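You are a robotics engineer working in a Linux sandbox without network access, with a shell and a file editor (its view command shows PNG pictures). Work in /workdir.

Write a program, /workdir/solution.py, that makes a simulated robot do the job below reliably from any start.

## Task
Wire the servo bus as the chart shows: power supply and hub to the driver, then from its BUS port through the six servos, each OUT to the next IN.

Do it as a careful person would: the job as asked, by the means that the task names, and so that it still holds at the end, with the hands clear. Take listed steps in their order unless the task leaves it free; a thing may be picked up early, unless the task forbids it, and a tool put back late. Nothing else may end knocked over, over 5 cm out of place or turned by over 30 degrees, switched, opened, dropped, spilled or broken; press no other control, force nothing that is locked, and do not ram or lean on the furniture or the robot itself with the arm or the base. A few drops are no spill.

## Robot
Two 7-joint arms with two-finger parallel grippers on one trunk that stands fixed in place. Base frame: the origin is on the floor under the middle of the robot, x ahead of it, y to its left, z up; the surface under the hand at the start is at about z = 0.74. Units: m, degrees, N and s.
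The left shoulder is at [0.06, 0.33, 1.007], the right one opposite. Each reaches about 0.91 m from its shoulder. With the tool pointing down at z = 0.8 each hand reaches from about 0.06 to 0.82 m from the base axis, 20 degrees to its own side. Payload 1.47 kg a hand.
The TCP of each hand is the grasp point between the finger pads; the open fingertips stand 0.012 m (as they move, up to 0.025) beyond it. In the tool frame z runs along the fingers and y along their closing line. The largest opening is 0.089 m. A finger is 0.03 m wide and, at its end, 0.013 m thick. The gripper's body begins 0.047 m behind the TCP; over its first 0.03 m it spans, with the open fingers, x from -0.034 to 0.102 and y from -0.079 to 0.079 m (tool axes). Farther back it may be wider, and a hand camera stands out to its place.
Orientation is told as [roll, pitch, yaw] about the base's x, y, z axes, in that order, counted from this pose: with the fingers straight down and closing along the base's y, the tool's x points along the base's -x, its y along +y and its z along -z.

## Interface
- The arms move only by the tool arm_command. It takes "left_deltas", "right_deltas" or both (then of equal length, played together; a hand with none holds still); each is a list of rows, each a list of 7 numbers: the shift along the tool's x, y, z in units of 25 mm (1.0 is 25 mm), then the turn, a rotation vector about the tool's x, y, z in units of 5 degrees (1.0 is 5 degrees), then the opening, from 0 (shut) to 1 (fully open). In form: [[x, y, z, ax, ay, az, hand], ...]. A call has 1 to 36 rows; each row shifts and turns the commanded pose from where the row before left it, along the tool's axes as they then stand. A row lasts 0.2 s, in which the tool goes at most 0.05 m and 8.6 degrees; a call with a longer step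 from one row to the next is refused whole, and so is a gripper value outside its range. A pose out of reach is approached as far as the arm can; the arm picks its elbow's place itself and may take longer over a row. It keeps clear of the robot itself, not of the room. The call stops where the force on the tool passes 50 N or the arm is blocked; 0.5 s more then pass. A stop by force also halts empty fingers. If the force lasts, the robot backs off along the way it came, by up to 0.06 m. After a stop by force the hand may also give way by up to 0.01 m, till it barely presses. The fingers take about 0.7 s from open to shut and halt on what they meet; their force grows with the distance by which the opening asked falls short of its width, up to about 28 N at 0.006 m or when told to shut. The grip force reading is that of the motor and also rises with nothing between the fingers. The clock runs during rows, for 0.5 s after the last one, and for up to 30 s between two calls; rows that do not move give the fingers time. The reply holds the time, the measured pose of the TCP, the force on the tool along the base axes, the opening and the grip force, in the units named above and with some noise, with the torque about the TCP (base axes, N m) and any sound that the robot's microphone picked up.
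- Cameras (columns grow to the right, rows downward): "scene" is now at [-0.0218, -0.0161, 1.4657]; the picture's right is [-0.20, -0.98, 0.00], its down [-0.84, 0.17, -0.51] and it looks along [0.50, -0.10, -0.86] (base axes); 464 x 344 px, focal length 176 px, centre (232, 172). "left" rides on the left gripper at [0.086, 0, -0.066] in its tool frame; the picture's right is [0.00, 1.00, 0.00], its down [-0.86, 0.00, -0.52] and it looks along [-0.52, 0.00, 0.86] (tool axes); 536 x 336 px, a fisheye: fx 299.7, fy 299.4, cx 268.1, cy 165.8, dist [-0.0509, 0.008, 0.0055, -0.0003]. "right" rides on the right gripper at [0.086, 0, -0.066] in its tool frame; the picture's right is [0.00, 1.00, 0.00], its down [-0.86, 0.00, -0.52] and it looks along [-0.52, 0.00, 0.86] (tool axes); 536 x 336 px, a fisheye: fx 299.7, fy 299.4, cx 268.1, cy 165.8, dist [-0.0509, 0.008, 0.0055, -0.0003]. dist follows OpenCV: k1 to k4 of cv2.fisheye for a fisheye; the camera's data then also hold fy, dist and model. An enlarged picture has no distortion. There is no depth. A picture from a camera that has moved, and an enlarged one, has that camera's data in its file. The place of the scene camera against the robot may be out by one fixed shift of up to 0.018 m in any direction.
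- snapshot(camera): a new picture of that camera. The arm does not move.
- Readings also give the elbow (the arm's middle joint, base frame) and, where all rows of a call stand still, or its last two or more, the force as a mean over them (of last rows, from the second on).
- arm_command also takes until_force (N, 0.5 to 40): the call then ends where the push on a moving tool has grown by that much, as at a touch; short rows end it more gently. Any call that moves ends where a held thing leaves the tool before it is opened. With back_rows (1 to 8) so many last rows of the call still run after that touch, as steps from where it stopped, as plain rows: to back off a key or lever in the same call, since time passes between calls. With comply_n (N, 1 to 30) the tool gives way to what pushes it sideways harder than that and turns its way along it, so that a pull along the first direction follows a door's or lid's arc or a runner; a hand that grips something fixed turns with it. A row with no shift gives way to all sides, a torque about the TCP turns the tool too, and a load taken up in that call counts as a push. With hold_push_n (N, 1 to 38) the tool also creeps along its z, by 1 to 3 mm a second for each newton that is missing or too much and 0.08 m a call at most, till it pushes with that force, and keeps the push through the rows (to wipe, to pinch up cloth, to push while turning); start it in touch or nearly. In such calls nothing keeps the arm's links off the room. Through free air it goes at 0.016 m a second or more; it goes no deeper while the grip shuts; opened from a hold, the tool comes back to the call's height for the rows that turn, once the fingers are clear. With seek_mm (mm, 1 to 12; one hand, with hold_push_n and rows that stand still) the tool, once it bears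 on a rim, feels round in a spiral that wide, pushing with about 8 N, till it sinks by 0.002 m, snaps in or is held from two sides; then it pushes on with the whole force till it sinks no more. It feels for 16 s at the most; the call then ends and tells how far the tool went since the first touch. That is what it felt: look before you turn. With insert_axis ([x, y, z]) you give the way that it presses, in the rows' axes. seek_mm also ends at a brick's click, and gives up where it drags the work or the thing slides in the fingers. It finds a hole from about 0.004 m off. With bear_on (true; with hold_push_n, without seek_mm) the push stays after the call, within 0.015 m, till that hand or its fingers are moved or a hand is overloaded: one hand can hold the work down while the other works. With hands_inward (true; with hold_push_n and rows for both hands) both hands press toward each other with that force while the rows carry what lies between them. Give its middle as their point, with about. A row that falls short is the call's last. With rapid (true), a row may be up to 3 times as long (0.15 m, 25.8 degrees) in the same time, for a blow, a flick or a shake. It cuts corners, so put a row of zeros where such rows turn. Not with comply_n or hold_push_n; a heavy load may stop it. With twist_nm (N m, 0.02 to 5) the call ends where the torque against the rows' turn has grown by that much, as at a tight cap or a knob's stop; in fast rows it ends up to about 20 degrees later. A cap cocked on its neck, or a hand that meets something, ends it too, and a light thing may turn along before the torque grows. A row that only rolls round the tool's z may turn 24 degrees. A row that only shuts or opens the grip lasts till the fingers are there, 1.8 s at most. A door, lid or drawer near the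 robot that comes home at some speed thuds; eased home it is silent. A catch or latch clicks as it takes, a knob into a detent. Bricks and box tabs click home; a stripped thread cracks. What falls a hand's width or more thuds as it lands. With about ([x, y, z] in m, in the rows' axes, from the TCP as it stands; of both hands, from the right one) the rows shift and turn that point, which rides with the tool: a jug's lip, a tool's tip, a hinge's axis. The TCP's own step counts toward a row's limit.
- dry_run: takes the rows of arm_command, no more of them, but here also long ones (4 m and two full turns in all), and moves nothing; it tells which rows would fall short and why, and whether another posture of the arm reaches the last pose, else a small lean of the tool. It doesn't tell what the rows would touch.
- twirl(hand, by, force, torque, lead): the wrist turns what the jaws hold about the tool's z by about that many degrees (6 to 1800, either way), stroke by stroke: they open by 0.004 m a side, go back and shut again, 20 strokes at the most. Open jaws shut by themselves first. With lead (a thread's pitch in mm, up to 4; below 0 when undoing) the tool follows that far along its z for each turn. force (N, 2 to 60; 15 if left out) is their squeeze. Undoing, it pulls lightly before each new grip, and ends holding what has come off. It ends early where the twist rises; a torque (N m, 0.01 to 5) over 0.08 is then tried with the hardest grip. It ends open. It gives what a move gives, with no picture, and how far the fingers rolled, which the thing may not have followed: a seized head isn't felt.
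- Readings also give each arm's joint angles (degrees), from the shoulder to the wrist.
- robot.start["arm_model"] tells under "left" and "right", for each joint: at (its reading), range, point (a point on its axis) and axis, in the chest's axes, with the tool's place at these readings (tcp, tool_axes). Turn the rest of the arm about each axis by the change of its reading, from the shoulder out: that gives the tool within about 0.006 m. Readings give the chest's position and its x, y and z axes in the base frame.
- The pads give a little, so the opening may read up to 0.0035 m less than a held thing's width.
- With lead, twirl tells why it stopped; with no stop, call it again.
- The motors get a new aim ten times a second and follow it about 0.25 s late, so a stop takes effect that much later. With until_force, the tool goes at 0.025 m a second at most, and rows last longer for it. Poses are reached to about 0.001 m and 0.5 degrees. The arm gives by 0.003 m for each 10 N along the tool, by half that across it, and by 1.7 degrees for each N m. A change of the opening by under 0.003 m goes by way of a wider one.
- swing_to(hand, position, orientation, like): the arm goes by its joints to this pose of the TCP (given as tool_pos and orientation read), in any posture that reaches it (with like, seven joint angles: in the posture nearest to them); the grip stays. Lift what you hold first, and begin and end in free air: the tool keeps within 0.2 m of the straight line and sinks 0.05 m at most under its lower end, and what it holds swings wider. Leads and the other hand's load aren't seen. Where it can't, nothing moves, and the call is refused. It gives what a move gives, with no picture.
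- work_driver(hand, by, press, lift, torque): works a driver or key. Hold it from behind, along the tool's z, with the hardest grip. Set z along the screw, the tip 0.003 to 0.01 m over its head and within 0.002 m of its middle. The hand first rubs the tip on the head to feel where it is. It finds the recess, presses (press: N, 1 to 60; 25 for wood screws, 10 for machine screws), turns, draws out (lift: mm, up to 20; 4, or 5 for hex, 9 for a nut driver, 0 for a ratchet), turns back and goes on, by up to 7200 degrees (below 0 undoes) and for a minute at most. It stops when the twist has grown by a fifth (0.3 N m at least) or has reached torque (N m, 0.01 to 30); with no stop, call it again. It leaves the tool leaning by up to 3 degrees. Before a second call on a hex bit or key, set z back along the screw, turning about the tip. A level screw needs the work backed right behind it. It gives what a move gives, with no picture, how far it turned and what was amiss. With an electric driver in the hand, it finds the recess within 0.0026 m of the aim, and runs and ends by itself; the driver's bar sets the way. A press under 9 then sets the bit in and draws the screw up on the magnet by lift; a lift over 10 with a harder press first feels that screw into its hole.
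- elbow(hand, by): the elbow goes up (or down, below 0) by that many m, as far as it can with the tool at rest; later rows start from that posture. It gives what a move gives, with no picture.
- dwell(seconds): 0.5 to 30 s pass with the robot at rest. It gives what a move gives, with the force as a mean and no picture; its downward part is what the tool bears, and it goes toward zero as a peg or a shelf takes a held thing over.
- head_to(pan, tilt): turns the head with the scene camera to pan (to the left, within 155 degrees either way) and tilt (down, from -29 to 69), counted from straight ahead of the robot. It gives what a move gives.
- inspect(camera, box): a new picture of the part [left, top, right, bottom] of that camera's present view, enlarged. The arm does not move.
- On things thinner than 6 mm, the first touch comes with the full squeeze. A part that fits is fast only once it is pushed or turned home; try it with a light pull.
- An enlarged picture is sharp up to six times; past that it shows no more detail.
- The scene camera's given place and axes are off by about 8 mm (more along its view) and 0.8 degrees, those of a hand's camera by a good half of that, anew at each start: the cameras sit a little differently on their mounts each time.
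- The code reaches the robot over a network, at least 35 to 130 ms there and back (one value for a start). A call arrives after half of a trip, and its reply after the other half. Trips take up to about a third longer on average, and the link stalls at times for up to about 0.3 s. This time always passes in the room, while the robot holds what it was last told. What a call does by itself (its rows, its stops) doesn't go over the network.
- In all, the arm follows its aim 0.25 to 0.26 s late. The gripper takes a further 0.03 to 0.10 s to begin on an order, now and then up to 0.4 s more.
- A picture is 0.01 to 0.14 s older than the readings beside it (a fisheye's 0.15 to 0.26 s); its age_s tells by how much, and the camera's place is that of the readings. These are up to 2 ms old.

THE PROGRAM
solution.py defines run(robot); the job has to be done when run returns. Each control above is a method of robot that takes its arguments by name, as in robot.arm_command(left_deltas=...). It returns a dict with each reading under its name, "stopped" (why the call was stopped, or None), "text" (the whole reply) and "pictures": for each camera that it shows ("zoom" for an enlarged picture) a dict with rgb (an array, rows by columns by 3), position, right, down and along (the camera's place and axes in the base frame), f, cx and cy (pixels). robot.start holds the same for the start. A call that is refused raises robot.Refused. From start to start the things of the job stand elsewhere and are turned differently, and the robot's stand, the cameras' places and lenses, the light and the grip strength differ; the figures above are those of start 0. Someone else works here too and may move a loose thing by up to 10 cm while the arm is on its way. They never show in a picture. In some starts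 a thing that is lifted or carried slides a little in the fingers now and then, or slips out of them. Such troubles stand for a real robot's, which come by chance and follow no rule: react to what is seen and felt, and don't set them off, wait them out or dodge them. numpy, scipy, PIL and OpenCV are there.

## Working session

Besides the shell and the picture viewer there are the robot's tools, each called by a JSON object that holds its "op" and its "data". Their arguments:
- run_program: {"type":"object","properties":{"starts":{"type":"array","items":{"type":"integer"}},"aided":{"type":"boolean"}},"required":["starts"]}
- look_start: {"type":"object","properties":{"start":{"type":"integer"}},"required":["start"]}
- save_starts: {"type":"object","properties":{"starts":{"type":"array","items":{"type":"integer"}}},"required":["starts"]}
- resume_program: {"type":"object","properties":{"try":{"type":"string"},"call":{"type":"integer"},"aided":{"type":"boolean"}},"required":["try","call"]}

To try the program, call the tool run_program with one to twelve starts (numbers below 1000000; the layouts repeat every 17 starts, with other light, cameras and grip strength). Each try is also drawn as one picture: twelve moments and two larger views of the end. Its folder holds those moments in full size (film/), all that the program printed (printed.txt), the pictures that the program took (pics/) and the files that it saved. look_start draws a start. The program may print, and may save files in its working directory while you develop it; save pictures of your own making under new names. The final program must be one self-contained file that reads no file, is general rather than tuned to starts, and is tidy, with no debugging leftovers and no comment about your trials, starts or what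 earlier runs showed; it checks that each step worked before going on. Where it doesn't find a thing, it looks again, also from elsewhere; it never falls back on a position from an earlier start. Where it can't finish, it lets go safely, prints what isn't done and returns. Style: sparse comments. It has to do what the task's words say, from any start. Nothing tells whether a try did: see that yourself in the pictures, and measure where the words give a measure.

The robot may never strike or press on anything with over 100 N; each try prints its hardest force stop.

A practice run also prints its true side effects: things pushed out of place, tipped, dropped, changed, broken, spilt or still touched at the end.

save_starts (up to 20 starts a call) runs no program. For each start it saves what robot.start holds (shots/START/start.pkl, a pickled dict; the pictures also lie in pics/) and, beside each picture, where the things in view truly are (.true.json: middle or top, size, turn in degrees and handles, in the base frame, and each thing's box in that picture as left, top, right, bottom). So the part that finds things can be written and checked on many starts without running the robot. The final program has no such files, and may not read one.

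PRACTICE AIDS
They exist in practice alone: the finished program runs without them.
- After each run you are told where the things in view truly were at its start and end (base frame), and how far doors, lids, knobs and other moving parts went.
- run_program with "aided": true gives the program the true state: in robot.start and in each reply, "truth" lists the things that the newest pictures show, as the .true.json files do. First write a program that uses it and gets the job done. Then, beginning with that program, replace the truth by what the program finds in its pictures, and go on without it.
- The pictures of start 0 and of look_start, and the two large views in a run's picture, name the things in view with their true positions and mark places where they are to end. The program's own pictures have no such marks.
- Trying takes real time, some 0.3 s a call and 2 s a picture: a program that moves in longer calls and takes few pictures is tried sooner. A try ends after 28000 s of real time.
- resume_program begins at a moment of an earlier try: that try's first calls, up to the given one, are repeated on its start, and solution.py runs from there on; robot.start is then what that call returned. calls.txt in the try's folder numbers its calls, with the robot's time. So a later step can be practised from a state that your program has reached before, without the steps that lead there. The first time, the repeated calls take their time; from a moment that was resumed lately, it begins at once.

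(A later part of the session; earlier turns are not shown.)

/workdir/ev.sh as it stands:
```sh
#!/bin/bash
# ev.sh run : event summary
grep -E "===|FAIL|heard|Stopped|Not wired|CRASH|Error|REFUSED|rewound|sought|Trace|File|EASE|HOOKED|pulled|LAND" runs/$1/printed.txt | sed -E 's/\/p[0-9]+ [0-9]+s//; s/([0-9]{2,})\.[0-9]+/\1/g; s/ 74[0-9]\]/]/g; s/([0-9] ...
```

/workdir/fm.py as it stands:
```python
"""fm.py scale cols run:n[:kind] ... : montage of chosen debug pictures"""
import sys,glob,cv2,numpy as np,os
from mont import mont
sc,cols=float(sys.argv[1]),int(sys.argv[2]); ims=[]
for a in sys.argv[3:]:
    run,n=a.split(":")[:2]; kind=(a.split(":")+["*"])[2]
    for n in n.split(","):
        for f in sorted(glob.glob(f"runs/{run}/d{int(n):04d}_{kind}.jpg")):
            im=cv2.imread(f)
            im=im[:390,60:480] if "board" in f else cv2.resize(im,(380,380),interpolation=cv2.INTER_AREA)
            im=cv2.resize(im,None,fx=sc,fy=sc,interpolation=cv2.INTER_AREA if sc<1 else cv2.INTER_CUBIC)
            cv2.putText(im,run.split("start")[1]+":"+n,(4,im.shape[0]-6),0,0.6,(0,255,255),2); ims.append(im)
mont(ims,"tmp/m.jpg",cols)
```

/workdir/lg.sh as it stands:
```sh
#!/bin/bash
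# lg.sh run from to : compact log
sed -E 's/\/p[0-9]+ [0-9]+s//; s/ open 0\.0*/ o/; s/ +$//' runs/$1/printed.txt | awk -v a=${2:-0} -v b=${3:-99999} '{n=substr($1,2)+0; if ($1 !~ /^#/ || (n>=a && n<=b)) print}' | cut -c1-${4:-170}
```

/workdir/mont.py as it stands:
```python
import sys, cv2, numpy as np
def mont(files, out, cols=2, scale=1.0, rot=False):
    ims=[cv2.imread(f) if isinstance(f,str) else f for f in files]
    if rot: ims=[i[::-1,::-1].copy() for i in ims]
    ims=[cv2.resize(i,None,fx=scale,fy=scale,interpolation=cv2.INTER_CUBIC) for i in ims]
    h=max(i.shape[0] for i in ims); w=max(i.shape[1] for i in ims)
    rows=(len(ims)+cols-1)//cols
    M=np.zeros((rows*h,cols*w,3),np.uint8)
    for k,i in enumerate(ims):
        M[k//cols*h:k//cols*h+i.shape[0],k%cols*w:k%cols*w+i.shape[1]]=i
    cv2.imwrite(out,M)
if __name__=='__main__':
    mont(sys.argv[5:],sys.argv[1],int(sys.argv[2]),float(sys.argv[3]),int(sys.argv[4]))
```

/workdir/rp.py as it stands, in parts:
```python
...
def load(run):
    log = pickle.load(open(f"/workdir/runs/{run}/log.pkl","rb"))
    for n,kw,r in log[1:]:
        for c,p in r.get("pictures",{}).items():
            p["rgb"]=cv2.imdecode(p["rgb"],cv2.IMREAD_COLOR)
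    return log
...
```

View /workdir/tmp/m.jpg

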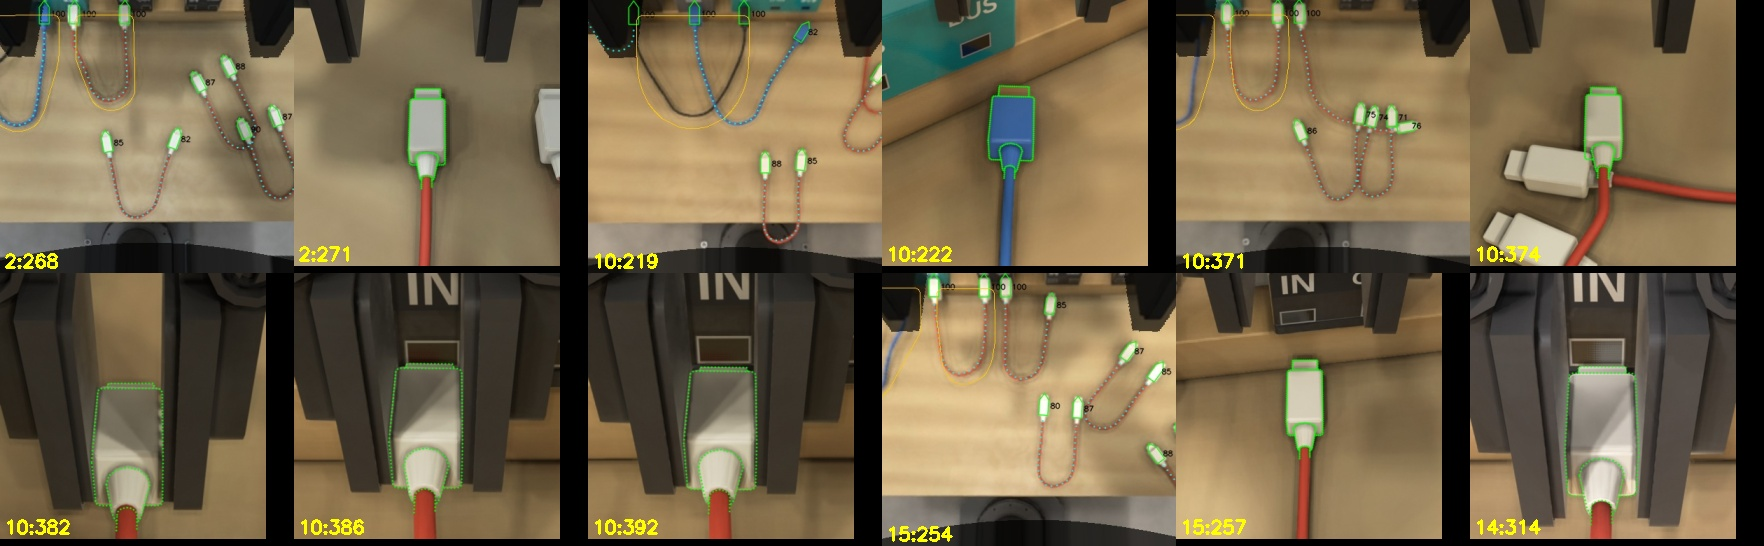

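```bash
cd /workdir && L(){ ./lg.sh $1 $2 $3 ${4:-150} | grep -vE "pair|^Not|^Stopped|^$" | sed 's/stopped in row \([0-9]*\) ([a-z ]*): /S\1 /'; echo; }; python3 - <<'EOF'
import pickle
log=pickle.load(open("/workdir/runs/014_start14/log.pkl","rb"))
calls=[l for l in log if "refused" not in l[2]]
for n in (305,307,308,310,311,316): print(n,calls[n][2].get("right_joint angles"),calls[n][2].get("right_elbow"),[l[:170] for l in calls[n][2]["text"].split("\n") if "out of reach" in l])
EOF
L 014_start10 650 671 135 | grep -vE "right at|left at"; L 014_start15 470 481 135 | grep -vE "right at|left at"; ./ev.sh 014_start10 | grep "servo 4 OUT"; ./ev.sh 014_start3 | sed -n 2,60p | cut -c1-70 | paste - - | column -t -s$'\t'
```

```text
305 [173.7, -63.7, -128.0, 73.3, -54.9, 66.9, -82.6] [0.341, -0.3171, 1.1055] []
307 [174.9, -81.9, -94.1, 56.3, -82.5, 89.7, -126.1] [0.3556, -0.3057, 1.0454] ['right hand out of reach, approached as far as the arm can: row 20 (row 20: joint 1 at its end (1 is at the shoulder); short by 0.004 m and 3.0 degrees)']
308 [174.7, -84.6, -93.2, 56.8, -85.3, 88.8, -126.8] [0.3582, -0.3057, 1.0326] []
310 [175.3, -85.8, -91.1, 56.0, -88.7, 89.1, -127.6] [0.3551, -0.3032, 1.0269] []
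311 [175.1, -85.8, -91.3, 55.4, -88.6, 88.5, -127.4] [0.3572, -0.3015, 1.0264] []
316 [175.7, -85.6, -91.6, 54.3, -88.0, 88.7, -129.6] [0.3538, -0.2991, 1.027] []
#650 seat servo 4 OUT [2.168 -0.2444 -0.2609] yaw -0.1908 tilt 1.359 score 0.9385 rim 0.173
#650 seat servo 4 IN [0.9915 -0.4986 -0.2243] yaw -0.7688 tilt 1.168 score 0.8978 rim 0.1377
#650 === reseat servo 4 OUT
#659 seat servo 4 OUT [2.248 0.1795 -0.2664] yaw -0.4713 tilt 1.388 score 0.9633 rim 0.1953
#659 === reseat servo 4 OUT
#665 right grip 0 -> 13.6 27.1 F [-0.31 -0.18 0.03]
#667 pushed [6.026 -0.1464 0.2553] of 7
#668 sought [5.51 0.1539 -0.08748] S3 it sank and bears again, or is held from two sides; the commanded pos
#669 pulled 1.594 S6 the force on the tool changed by as much as was asked; the commanded pose now lies on 
#670 heard: pop
#671 hold [-6.411 1.878e-14 25.88] -> [-7.564 0.3442 26.65] tilt 5.7 6.78 0.8148 covered 0
#671 rim [-0 0.2025 -1.075] 0.813

#472 seat driver DC [2.711 0.3922 -0.5125] yaw 1.471 tilt 2.67 score 0.7968 rim 0.08409
#472 seat driver USB [0.1108 0.1908 -0.4282] yaw -0.07673 tilt 2.231 score 0.865 rim 0.1277
#472 seat driver BUS [0.2357 0.1049 -0.08435] yaw -0.3585 tilt 0.4393 score 0.9162 rim 0.1183
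#472 === reseat driver DC
#477 left grip 0 -> 12.7 28.1 F [0.05 0.12 0.13]
#479 pushed [7.498 0.409 0.5098] of 10
#480 sought [7.86 0.4428 0.8083] S3 it sank and bears again, or is held from two sides; the commanded pose i
#481 heard: pop

#547 plug [271 -310] 56 -> servo 4 OUT RW SNAP RW
#650 reseat servo 4 OUT
#659 reseat servo 4 OUTbash: column: command not found
```

```bash
cd /workdir && python3 fm.py 0.75 5 014_start3:258,281,304,314,330,491,597,616,636:board 014_start2:225,241,338,355,393,481:board 014_start10:650,659:*seat 014_start15:472:*DCseat;  ls runs/014_start3/*board* runs/014_start2/*board* | sed 's/.*d0//; s/_board.jpg//' | tr '\n' ' '
```

```text
049 064 079 093 109 127 144 157 175 193 209 224 241 251 268 280 293 303 321 338 355 365 375 393 404 421 438 456 478 481 491 494 497 500 514 527 551 568 049 062 077 095 108 121 139 156 173 191 209 227 246 263 281 304 314 331 348 365 382 399 417 435 438 441 444 447 451 479 482 485 488 491 500 503 506 509 512 516 544 547 550 553 556 560 588 591 594 597 607 610 613 616 627 630 633 636 646 649 652 655 670 683 707 724 
```

View /workdir/tmp/m.jpg

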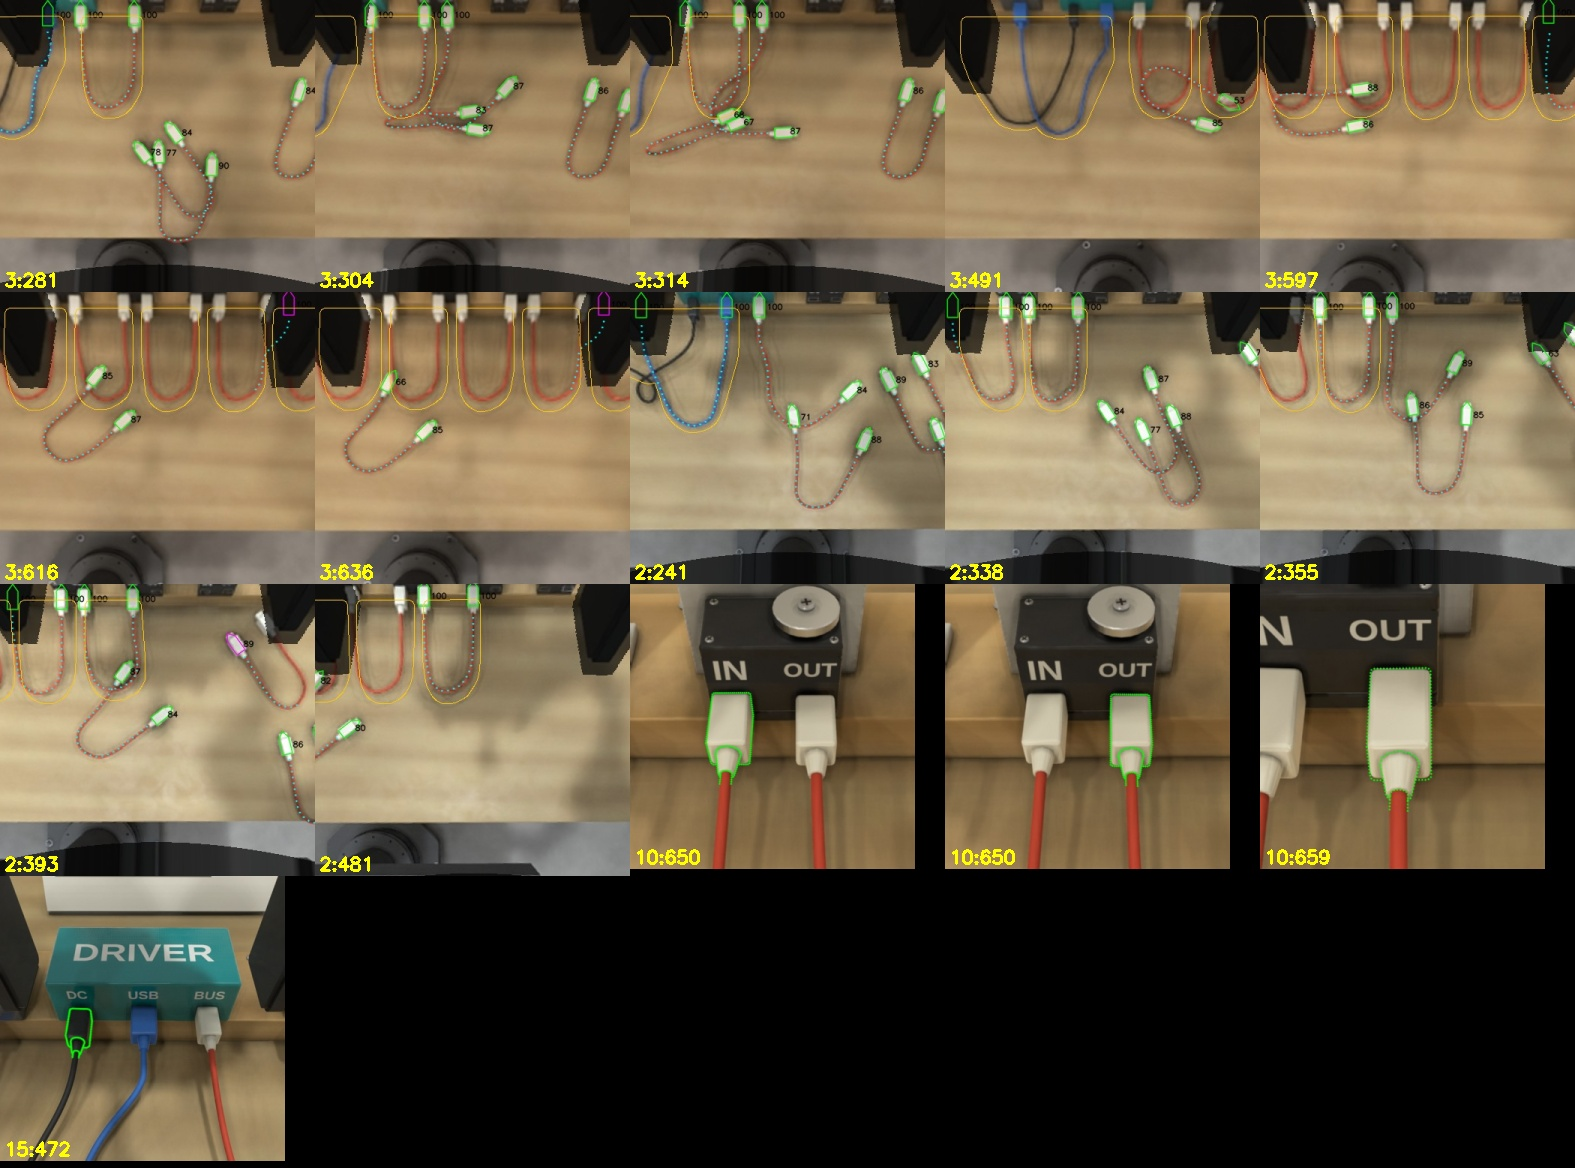

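```bash
cd /workdir && ./ev.sh 014_start3 | sed -n 2,20p | cut -c1-60 | paste - - ; ./ev.sh 014_start10 | sed -n 3,32p | cut -c1-60 | paste - - ; python3 fm.py 0.75 5 014_start3:49,62,77,95,139,156,173,191,209,227,246,263:board 014_start10:236,253,268,284,297,316,334,353:board
```

```text
#49 plug [540 12] 6 -> [477 -50]	#62 plug [505 104] 4 -> [381 81]
#77 plug [446 145] -14 -> [369 141]	#82 LAND -0.0
#95 plug [452 62] 2 -> [429 -74]	#108 plug [424 79] 40 -> [477 -2.1]
#121 plug [466 228] 2 -> driver DC SNAP	#139 plug [474 257] 70 -> supply OUT SNAP
#156 plug [481 -50] -12 -> [489 -78]	#173 plug [486 26] 28 -> [525 -26]
#178 LAND 0.0	#191 plug [371 141] 12 -> hub USB SNAP
#209 plug [375 24] -16 -> driver USB SNAP	#227 plug [455 -59] -36 -> [381 -169] RW
#246 plug [515 -117] 16 -> driver BUS SNAP	#263 plug [520 -116] -46 -> servo 1 IN SNAP
#275 sought [9.3 0.1 -1.4] stopped in row 3 (right hand): it	#281 plug [397 -80] 36 -> servo 1 OUT
#286 LAND 0.0 SNAP	
#64 plug [175 362] -90 -> supply OUT RW RW RW RW RW RW RW RW	#154 plug [457 237] -26 -> driver DC SNAP
#172 plug [473 248] 52 -> supply OUT SNAP	#189 plug [496 30] 4 -> hub USB SNAP
#206 plug [339 47] -4 -> [319 45]	#219 plug [504 -8.4] -32 -> driver USB
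#224 LAND -0.0	#229 FAIL insert
#236 plug [442 8.5] -44 -> driver USB SNAP	#253 plug [505 -106] -6 -> [319 -50]
#268 plug [503 -154] -6 -> [355 -296] RW	#284 plug [322 -4.9] -2 -> [319 -79]
#297 plug [312 30] 34 -> driver BUS SNAP	#310 sought [8.9 0.4 -2.5] stopped in row 3 (right hand): it
#316 plug [360 -96] -104 -> servo 1 IN SNAP	#334 plug [427 -152] 22 -> servo 1 OUT SNAP
#353 plug [428 -174] -44 -> [355 -98]	#358 LAND -0.0
#371 plug [370 -246] -80 -> servo 2 IN	#376 LAND 0.0
#389 sought [6.7 0.2 -3.7] stopped in row 3 (right hand): it	#395 sought [7.0 -0.0 -3.9] stopped in row 3 (right hand): i
#401 sought [6.7 -0.3 -4.3] stopped in row 3 (right hand): i	#402 pulled 5.2 None
#404 FAIL insert	#411 plug [465 -180] -4 -> servo 2 IN SNAP
#428 plug [386 -181] -6 -> [355 -157]	#433 LAND 0.0
#435 LAND -0.0	#448 plug [412 -196] -6 -> servo 2 OUT
```

View /workdir/tmp/m.jpg

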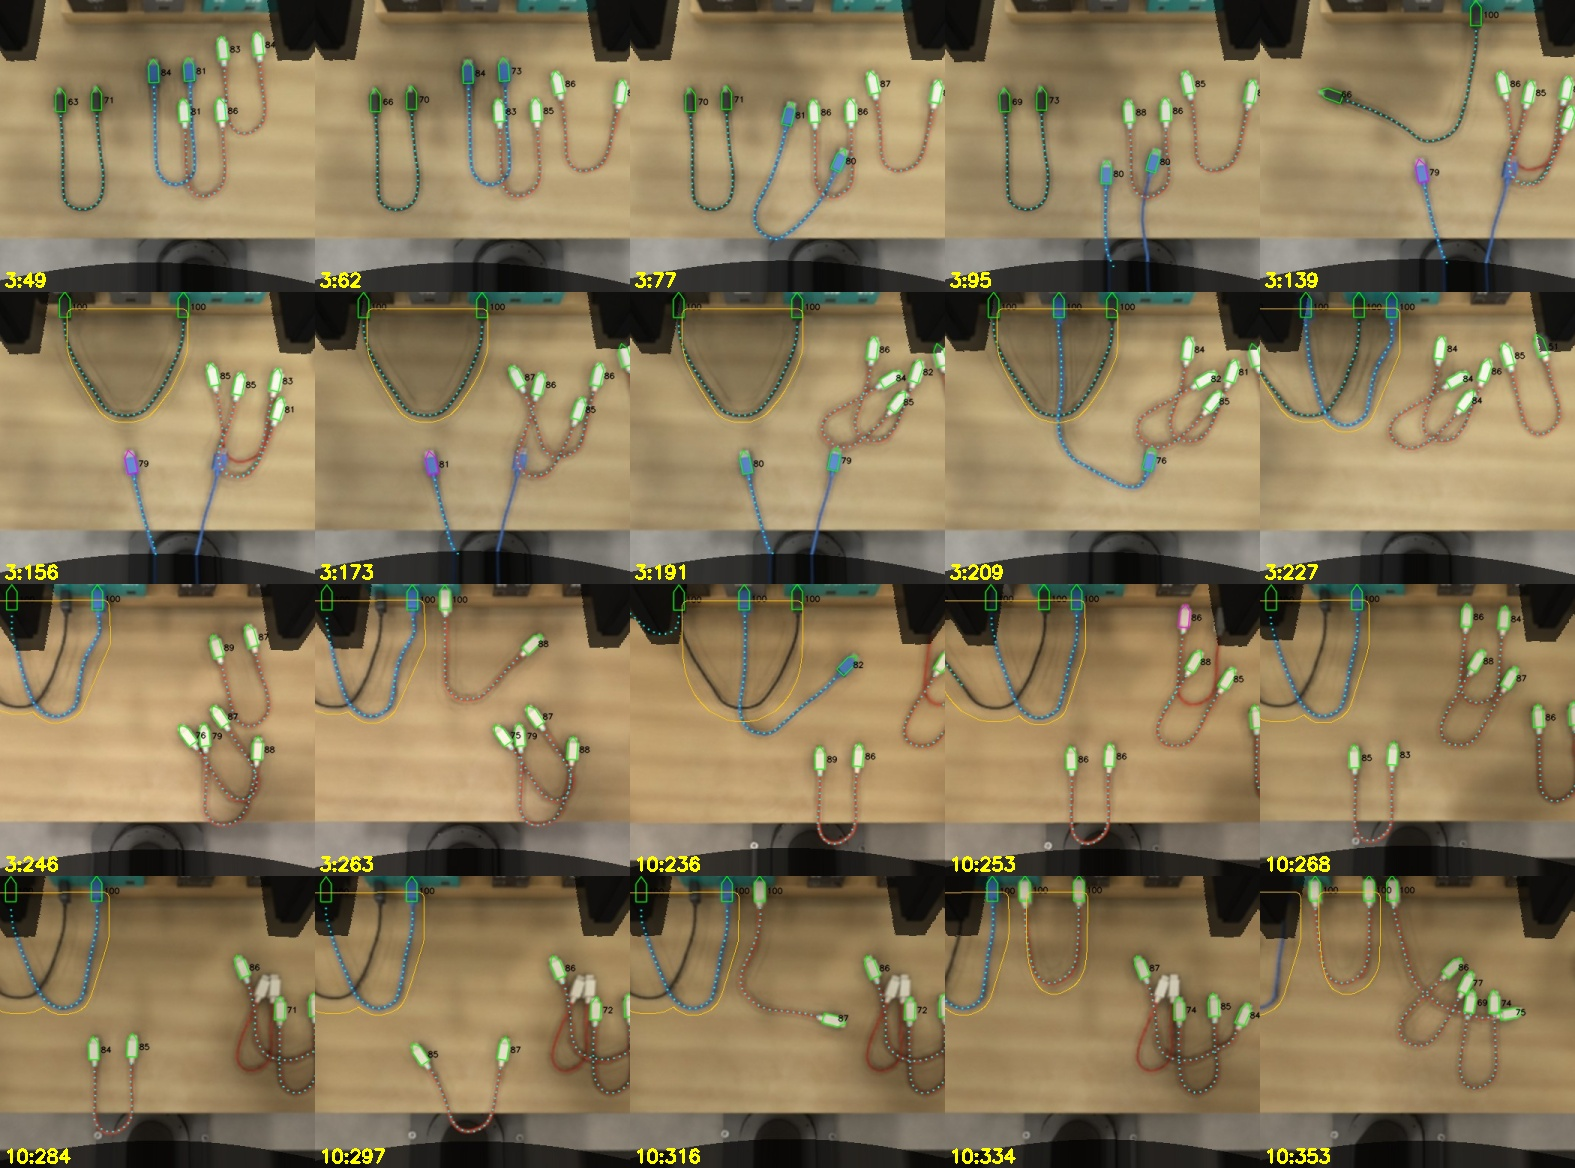

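```bash
cd /workdir && wc -l src/*.py && cat src/a_base.py src/b_rail.py
```

```text
  264 src/a_base.py
  129 src/b_rail.py
  317 src/c_vision.py
  228 src/d_layout.py
   69 src/dev.py
  604 src/e_job.py
    9 src/z_dry.py
   36 src/z_geo.py
   33 src/z_survey.py
 1689 total
"""Wires the servo bus: finds the rail, calibrates both hand cameras on its ports, then plugs the leads in one by one."""
import functools
import itertools

import cv2
import numpy as np
from scipy.ndimage import map_coordinates
from scipy.optimize import least_squares
from scipy.spatial.transform import Rotation

HANDS = ("left", "right")
SIDE = {"left": 1.0, "right": -1.0}
DOWN = np.diag([-1.0, 1.0, -1.0])
UP = np.array([0.0, 0.0, 1.0])
AHEAD = np.array([1.0, 0.0, 0.0])
FULL_OPEN = 0.089
FINGER_REACH = 0.025
TABLE_GUESS = 0.74
PORT_HEIGHT = 0.0342
FULL_STRETCH = 0.628
# Two postures with the last joint wound either way: for turning the hand outward, and inward.
POSTURES = {1: [30, 0, -15, 115, 0, 70, -150], -1: [-70, -50, 60, 120, 45, 80, 140]}

# Name, kind and offset along the rail from the driver's USB port.
PORTS = {"supply OUT": ("power", 0.185), "hub USB": ("usb", 0.105), "driver DC": ("power", 0.040),
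         "driver USB": ("usb", 0.0), "driver BUS": ("servo", -0.040)}
for _k in range(6):
    PORTS[f"servo {_k + 1} IN"] = ("servo", -0.106 - 0.088 * _k)
    PORTS[f"servo {_k + 1} OUT"] = ("servo", -0.134 - 0.088 * _k)
LINKS = [("supply OUT", "driver DC"), ("hub USB", "driver USB"), ("driver BUS", "servo 1 IN")]
LINKS += [(f"servo {k} OUT", f"servo {k + 1} IN") for k in range(1, 6)]
RIMS = {"power": (0.0072, 0.0072), "usb": (0.0140, 0.0063), "servo": (0.0115, 0.0062)}
# Front (from the devices' faces) and height of the devices, their name plates and the chart.
RAIL_PROFILE = [(0.0, 0.061), (0.025, 0.101), (0.075, 0.27)]

# Plug bodies: width, height, edge radius. Noses: length, width, height, edge radius.
BODIES = {"power": (0.013, 0.013, 0.002), "usb": (0.016, 0.012, 0.001), "servo": (0.013, 0.012, 0.001)}
NOSES = {"power": (0.010, 0.0055, 0.0055, 0.00275), "usb": (0.009, 0.012, 0.0045, 0.0003), "servo": (0.007, 0.0098, 0.0042, 0.0003)}
BODY_LENGTH = 0.022
TAIL = 0.019
CABLES = {"power": 0.280, "usb": 0.286, "servo": 0.212}


class Trouble(Exception):
    pass


def turn(rotvec):
    return Rotation.from_rotvec(rotvec).as_matrix()


def euler(roll, pitch, yaw):
    return Rotation.from_euler("xyz", [roll, pitch, yaw], degrees=True).as_matrix()


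def tool_axes(roll=0.0, pitch=0.0, yaw=0.0):
    return euler(roll, pitch, yaw) @ DOWN


def rotvec_of(R):
    return Rotation.from_matrix(R).as_rotvec()


def angle_of(R):
    return float(np.degrees(np.linalg.norm(rotvec_of(R))))


def unit(v):
    return v / (np.linalg.norm(v, axis=-1, keepdims=True) + 1e-12)


def wrap(deg):
    return (deg + 180.0) % 360.0 - 180.0


class Picture:
    """A picture with its camera; `mount` corrects the camera's seat in the tool frame."""

    def __init__(self, data, tool=None, mount=None):
        self.data, self.tool, self.rgb = data, tool, data.get("rgb")
        self.f = data["f"]
        self.position = np.array(data["position"], float)
        self.axes = np.array([data["right"], data["down"], data["along"]], float).T
        if mount is not None:
            self.position = self.position + tool @ mount[:3]
            self.axes = turn(tool @ mount[3:]) @ self.axes

    def remounted(self, mount):
        return Picture(self.data, self.tool, mount)

    def project(self, points):
        d = self.data
        x, y, z = np.moveaxis((np.asarray(points) - self.position) @ self.axes, -1, 0)
        if d.get("model") != "fisheye":
            z = np.maximum(z, 1e-4)
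            return np.stack([d["cx"] + self.f * x / z, d["cy"] + self.f * y / z], -1)
        r = np.hypot(x, y) + 1e-12
        t = np.arctan2(r, z)
        t = t * np.polyval([*d["dist"][::-1], 1.0], np.minimum(t, 1.3) ** 2) / r
        return np.stack([d["cx"] + self.f * t * x, d["cy"] + d["fy"] * t * y], -1)

    def rays(self, pixels):
        d, pixels = self.data, np.asarray(pixels, float)
        x, y = (pixels[..., 0] - d["cx"]) / self.f, (pixels[..., 1] - d["cy"]) / d.get("fy", self.f)
        if d.get("model") == "fisheye":
            t = r = np.hypot(x, y) + 1e-12
            for _ in range(5):
                t = r / np.polyval([*d["dist"][::-1], 1.0], t ** 2)
            x, y = x * np.tan(t) / r, y * np.tan(t) / r
        return unit(np.stack([x, y, np.ones_like(x)], -1) @ self.axes.T)

    def at_height(self, pixels, z):
        rays = self.rays(pixels)
        return self.position + rays * ((z - self.position[2]) / np.minimum(rays[..., 2:], -1e-3))

    def inside(self, pixels, margin=0):
        rows, cols = self.rgb.shape[:2]
        u, v = pixels[..., 0], pixels[..., 1]
        return (u >= margin) & (u <= cols - 1 - margin) & (v >= margin) & (v <= rows - 1 - margin)

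    def sample(self, points, image=None):
        uv = self.project(points).astype(np.float32)
        image = self.rgb if image is None else image
        return cv2.remap(image, uv[..., 0], uv[..., 1], cv2.INTER_LINEAR, borderMode=cv2.BORDER_REPLICATE), self.inside(uv)


class Rig:
    """The arms and cameras; keeps track of the commanded poses and of what was heard."""

    def __init__(self, robot):
        self.robot, self.state, self.sounds = robot, robot.start, []
        self.aim = {h: self.pose(h) for h in HANDS}
        self.width = {h: min(self.state[h + "_opening"], FULL_OPEN) for h in HANDS}
        self.mount = {h: np.zeros(6) for h in HANDS}
        self.lens, self.shoulder = {}, {}
        for h in HANDS:
            data = {k: v for k, v in robot.start["pictures"][h].items() if k != "rgb"}
            view, (p, R) = Picture(data), self.pose(h)
            self.lens[h] = (data, R.T @ (view.position - p), R.T @ view.axes)
            self.shoulder[h] = np.add(robot.start["chest position"], robot.start["arm_model"][h]["point"][0])

    def pose(self, hand):
        return np.array(self.state[hand + "_tool_pos"]), tool_axes(*self.state[hand + "_orientation"])

    def force(self, hand):
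        return np.array(self.state.get(hand + "_mean force", self.state[hand + "_ft_force"]))

    def opening(self, hand):
        return self.state[hand + "_opening"]

    def call(self, name, **arguments):
        reply = getattr(self.robot, name)(**arguments)
        self.sounds += [line for line in reply["text"].split("\n") if line.startswith("heard")]
        for line in reply["text"].split("\n"):  #dbg
            if line.startswith("heard"): note(line)  #dbg
        if "left_tool_pos" in reply:
            self.state = reply
        return reply

    def heard(self, sound, since=0):
        return any(sound in line for line in self.sounds[since:])

    def stretch(self, hand, p, R):
        """How far the wrist would be from the shoulder."""
        x, y, z = (p - 0.247 * R[:, 2] - self.shoulder[hand]) @ R
        return float(np.hypot(np.hypot(x, y) - 0.076, z))

    def rows(self, hand, stops, step, spin_step=8.0):
        rows, (p, R) = [], self.aim[hand]
        grip = float(np.clip(self.width[hand] / FULL_OPEN, 0, 1))
        for goal, axes in stops:
            spin = rotvec_of(R.T @ axes)
            n = int(max(1, np.ceil(np.linalg.norm(goal - p) / step - 1e-6), np.ceil(np.degrees(np.linalg.norm(spin)) / spin_step)))
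            for _ in range(n):
                rows.append([float(x) for x in (*(R.T @ (goal - p) / n / 0.025), *(np.degrees(spin) / n / 5), grip)])
                R = R @ turn(spin / n)
            p, R = goal, axes
        return rows

    def reaches(self, hand, stops):
        plans = (self.rows(hand, stops, step, 200 * step) for step in (0.05, 0.1, 0.2, 2.0))
        try:
            reply = self.call("dry_run", **{hand + "_deltas": next(rows for rows in plans if len(rows) <= 36)})
        except self.robot.Refused:
            return False
        if "fall short" in reply["text"]: note("dry", reply["text"][:150])  #dbg
        return "fall short" not in reply["text"]

    def follow(self, paths, step=0.04, settle=2, **options):
        """Moves hands through lists of poses. Returns whether they got there."""
        paths = {h: [(np.array(p, float), R) for p, R in stops] for h, stops in paths.items()}
        plans = {h: self.rows(h, stops, step) for h, stops in paths.items()}
        count = max(map(len, plans.values())) + settle
        for rows in plans.values():
            rows += [[0.0] * 6 + [rows[-1][6]]] * (count - len(rows))
        for k in range(0, count, 36):
            if self.call("arm_command", **{h + "_deltas": r[k:k + 36] for h, r in plans.items()}, **options)["stopped"]:
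                break
        arrived = not self.state["stopped"]
        for h, stops in paths.items():
            (p, R), (goal, axes) = self.pose(h), stops[-1]
            note(h, "at", p, self.state[h + "_orientation"], "off", np.round((p - goal) * 1000, 1), "F", self.force(h), "open", self.opening(h), self.state["stopped"] or "")  #dbg
            if self.state["stopped"] or np.linalg.norm(p - goal) > 0.008 or angle_of(R.T @ axes) > 3:
                self.aim[h], arrived = (p, R), False
            elif np.linalg.norm(self.force(h)) > 2.5:
                self.aim[h] = (goal, axes)
            else:
                self.aim[h] = (goal + 0.3 * (p - goal), axes @ turn(0.3 * rotvec_of(axes.T @ R)))
        return arrived

    def move(self, hand, p, R=None, **options):
        return self.follow({hand: [(p, self.aim[hand][1] if R is None else R)]}, **options)

    def shift(self, hand, by, **options):
        return self.move(hand, self.aim[hand][0] + by, **options)

    def grip(self, hand, width):
        self.width[hand] = width
        self.call("arm_command", **{hand + "_deltas": [[0.0] * 6 + [float(width / FULL_OPEN)]] * 2})
        note(hand, "grip", width * 1000, "->", self.opening(hand) * 1000, self.state[hand + "_grasp_force"], "F", self.force(hand))  #dbg

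    def camera(self, hand, pose=None):
        p, R = pose or self.pose(hand)
        data, seat, axes = self.lens[hand]
        right, down, along = (R @ axes).T
        return Picture(dict(data, position=p + R @ seat, right=right, down=down, along=along), R, self.mount[hand])

    def picture(self, data, camera):
        return Picture(data, self.pose(camera)[1], self.mount[camera]) if camera in HANDS else Picture(data)

    def snapshot(self, camera):
        return self.picture(self.call("snapshot", camera=camera)["pictures"][camera], camera)

    def zoom(self, hand, point, half):
        """An enlarged picture of `half` pixels round a point."""
        rows, cols = self.robot.start["pictures"][hand]["rgb"].shape[:2]
        u, v = self.camera(hand).project(point)
        u, v = int(np.clip(u, half, cols - half)), int(np.clip(v, half, rows - half))
        reply = self.call("inspect", camera=hand, box=[u - half, v - half, u + half, v + half])
        return self.picture(reply["pictures"]["zoom"], hand)

    def fingers(self, hand):
        """Corners of the boxes that the fingers fill now."""
        p, R = self.pose(hand)
        return [p + np.array(list(itertools.product(*box))) @ R.T for box in finger_boxes(self.opening(hand), 0.0015)]


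def finger_boxes(width, margin=0.0):
    h, tip = width / 2, FINGER_REACH - 0.013 * (width / FULL_OPEN) ** 3
    right = [((-0.015, 0.015), (h, h + 0.007), (tip - 0.04, tip)),
             ((-0.010, 0.010), (h, h + 0.014), (tip - 0.045, tip - 0.007)),
             ((-0.014, 0.014), (h, h + 0.022), (tip - 0.072, tip - 0.038)),
             ((-0.010, 0.010), (h, h + 0.033), (tip - 0.068, tip - 0.052))]
    boxes = np.array(right + [(x, (-y[1], -y[0]), z) for x, y, z in right])
    return boxes + [-margin, margin]


@functools.lru_cache(None)
def hand_points(width):
    """Points all over the gripper, in the tool frame."""
    body = [((-0.008, 0.008), (-0.085, 0.085), (-0.085, -0.043)), ((-0.028, 0.028), (-0.053, 0.053), (-0.16, -0.047)),
            ((-0.058, -0.02), (-0.02, 0.02), (-0.12, -0.08)), ((0.03, 0.11), (-0.016, 0.016), (-0.12, -0.062))]
    return np.vstack([list(itertools.product(*(np.linspace(a, b, 2 + int((b - a) / 0.01)) for a, b in box)))
                      for box in [*finger_boxes(width), *body]])


def log_colours(rgb):
    return np.log(rgb.astype(np.float32) + 3.0)


def find_driver(picture):
    """The rough place of the driver's USB port, from the driver's teal case."""
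    r, g, b = np.moveaxis(log_colours(cv2.GaussianBlur(picture.rgb, (0, 0), 0.6)), -1, 0)
    teal = (g - r > 0.25) & (b - g < 0.25) & (b - g > -0.3) & (g > 3.8)
    teal = cv2.morphologyEx(teal.astype(np.uint8), cv2.MORPH_CLOSE, np.ones((3, 3), np.uint8))
    count, labels, stats, _ = cv2.connectedComponentsWithStats(teal)
    for k in 1 + np.argsort(-stats[1:, cv2.CC_STAT_AREA])[:3]:
        points = picture.at_height(np.argwhere(labels == k)[:, ::-1], TABLE_GUESS + 0.055)
        low, high = np.percentile(points, [2, 98], axis=0)
        middle = (low + high) / 2
        if 0.09 < high[1] - low[1] < 0.17 and 0.03 < high[0] - low[0] < 0.13 and 0.2 < middle[0] < 1.0:
            return np.array([middle[0] - 0.024, middle[1], TABLE_GUESS + PORT_HEIGHT])
    return None


def rim_template(kind, res):
    w, h = RIMS[kind]
    nz, ny = int((h / 2 + 0.0012) / res), int((w / 2 + 0.0012) / res)
    z, y = np.mgrid[-nz:nz + 1, -ny:ny + 1] * res
    d = np.hypot(y, z) - w / 2 if kind == "power" else np.maximum(abs(y) - w / 2, abs(z) - h / 2)
    d = d / max(0.00036, 1.5 * res)
    return ((1 - d ** 2) * np.exp(-d ** 2 / 2)).astype(np.float32)


def rim_scores(picture, kind, middle, span, res):
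    """How well a port's light rim fits round `middle`, in the plane of the devices' faces."""
    template = rim_template(kind, res)
    nz, ny = (int(span / res) + s // 2 for s in template.shape)
    z, y = np.mgrid[-nz:nz + 1, -ny:ny + 1] * res
    patch, seen = picture.sample(middle - np.stack([0 * y, y, z], -1))
    scores = cv2.matchTemplate(patch.min(2).astype(np.float32), template, cv2.TM_CCOEFF_NORMED)
    unseen = cv2.matchTemplate((~seen).astype(np.float32), np.ones_like(template), cv2.TM_CCORR) > 0.5
    scores[unseen] = 0
    return scores


def peak(scores, res):
    i, j = np.unravel_index(scores[1:-1, 1:-1].argmax(), (scores.shape[0] - 2, scores.shape[1] - 2))
    s = scores[i:i + 3, j:j + 3]
    di, dj = (np.clip((a - c) / min(2 * (a - 2 * b + c), -1e-9), -1, 1) for a, b, c in (s[:, 1], s[1]))
    return -res * np.array([0, j + 1 + dj - scores.shape[1] // 2, i + 1 + di - scores.shape[0] // 2]), float(s[1, 1])


def find_rims(picture, places, span):
    """Pixels of the rims of a group of ports, sought within `span` of their expected places."""
    shift = np.zeros(3)
    if span > 0.004:
        view = unit(np.mean(list(places.values()), 0) - picture.position)
        tries = []
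        for depth in np.arange(-span, span + 1e-6, span / 6):
            total = sum(rim_scores(picture, PORTS[n][0], p + depth * view, span, 3e-4) for n, p in places.items())
            offset, score = peak(total, 3e-4)
            tries.append((score, tuple(offset + depth * view)))
        shift, span = np.array(max(tries)[1]), 0.0015
    found = {}
    for name, place in places.items():
        offset, score = peak(rim_scores(picture, PORTS[name][0], place + shift, span, 1e-4), 1e-4)
        note("rim", name, (shift + offset) * 1000, score)  #dbg
        if score > 0.45:
            found[name] = picture.project(place + shift + offset)
    return found


class Rail:
    """The row of ports, fitted together with the seats of both hand cameras."""

    def __init__(self, rig, guess):
        self.rig, self.guess, self.origin, self.yaw = rig, guess, guess.copy(), 0.0
        self.slack = dict.fromkeys(PORTS, 0.0)
        self.sightings, self.felt = [], None

    @property
    def table(self):
        return self.origin[2] - PORT_HEIGHT if self.felt is None else self.felt

    def clearance(self, p, R, width):
        """The gripper's distance from the devices, their name plates and the chart."""
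        x, _, z = (p + hand_points(width) @ R.T - self.port_at(p[1])).T
        return float(min(np.maximum(front - x, z + PORT_HEIGHT - top).min() for front, top in RAIL_PROFILE))

    def port_at(self, y):
        return self.origin + (y - self.origin[1]) * np.array([-np.tan(self.yaw), 1, 0])

    def port(self, name):
        return self.origin + (PORTS[name][1] + self.slack[name]) * np.array([-np.sin(self.yaw), np.cos(self.yaw), 0])

    def group(self, name):
        device = name.rsplit(" ", 1)[0]
        return [n for n in PORTS if n.rsplit(" ", 1)[0] == device]

    def observe(self, hand, picture, names, span):
        found = find_rims(picture, {n: self.port(n) for n in names}, span)
        if len(found) < min(2, len(names)):
            return False
        self.sightings += [(hand, picture, n, pixel) for n, pixel in found.items()]
        self.fit()
        return True

    def fit(self):
        names = sorted({s[2] for s in self.sightings})
        devices = sorted({n.rsplit(" ", 1)[0] for n in names} - {"driver"})

        def adopt(v):
            self.rig.mount = {"left": v[0:6] * 1e-3, "right": v[6:12] * 1e-3}
            self.origin, self.yaw = self.guess + v[12:15] * 1e-3, v[15] * 1e-3
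            for device, slack in zip(devices, v[16:]):
                self.slack.update(dict.fromkeys([n for n in PORTS if n.startswith(device)], slack * 1e-3))

        def misses(v):
            adopt(v)
            out = [v / np.array([8, 5, 8, 8, 8, 8] * 2 + [20, 20, 5, 2] + [0.4] * len(devices))]
            if self.felt is not None:
                out[0] = np.r_[out[0], (self.origin[2] - PORT_HEIGHT - self.felt) / 0.0003]
            for hand, picture, name, pixel in self.sightings:
                out.append((picture.remounted(self.rig.mount[hand]).project(self.port(name)) - pixel) / picture.f * 2000)
            return np.concatenate(out)

        start = np.r_[self.rig.mount["left"], self.rig.mount["right"], self.origin - self.guess, self.yaw,
                      [self.slack[self.group(d + " ")[0]] for d in devices]] * 1e3
        result = least_squares(misses, start, loss="soft_l1", f_scale=3.0, max_nfev=40)
        adopt(result.x)
        self.misfit = float(np.sqrt(np.mean(result.fun[len(start) + 1:] ** 2)))
        note("rail", self.origin * 1000, "yaw", np.degrees(self.yaw), "mounts", result.x[:12], "slack", result.x[16:], "misfit", self.misfit)  #dbg
```

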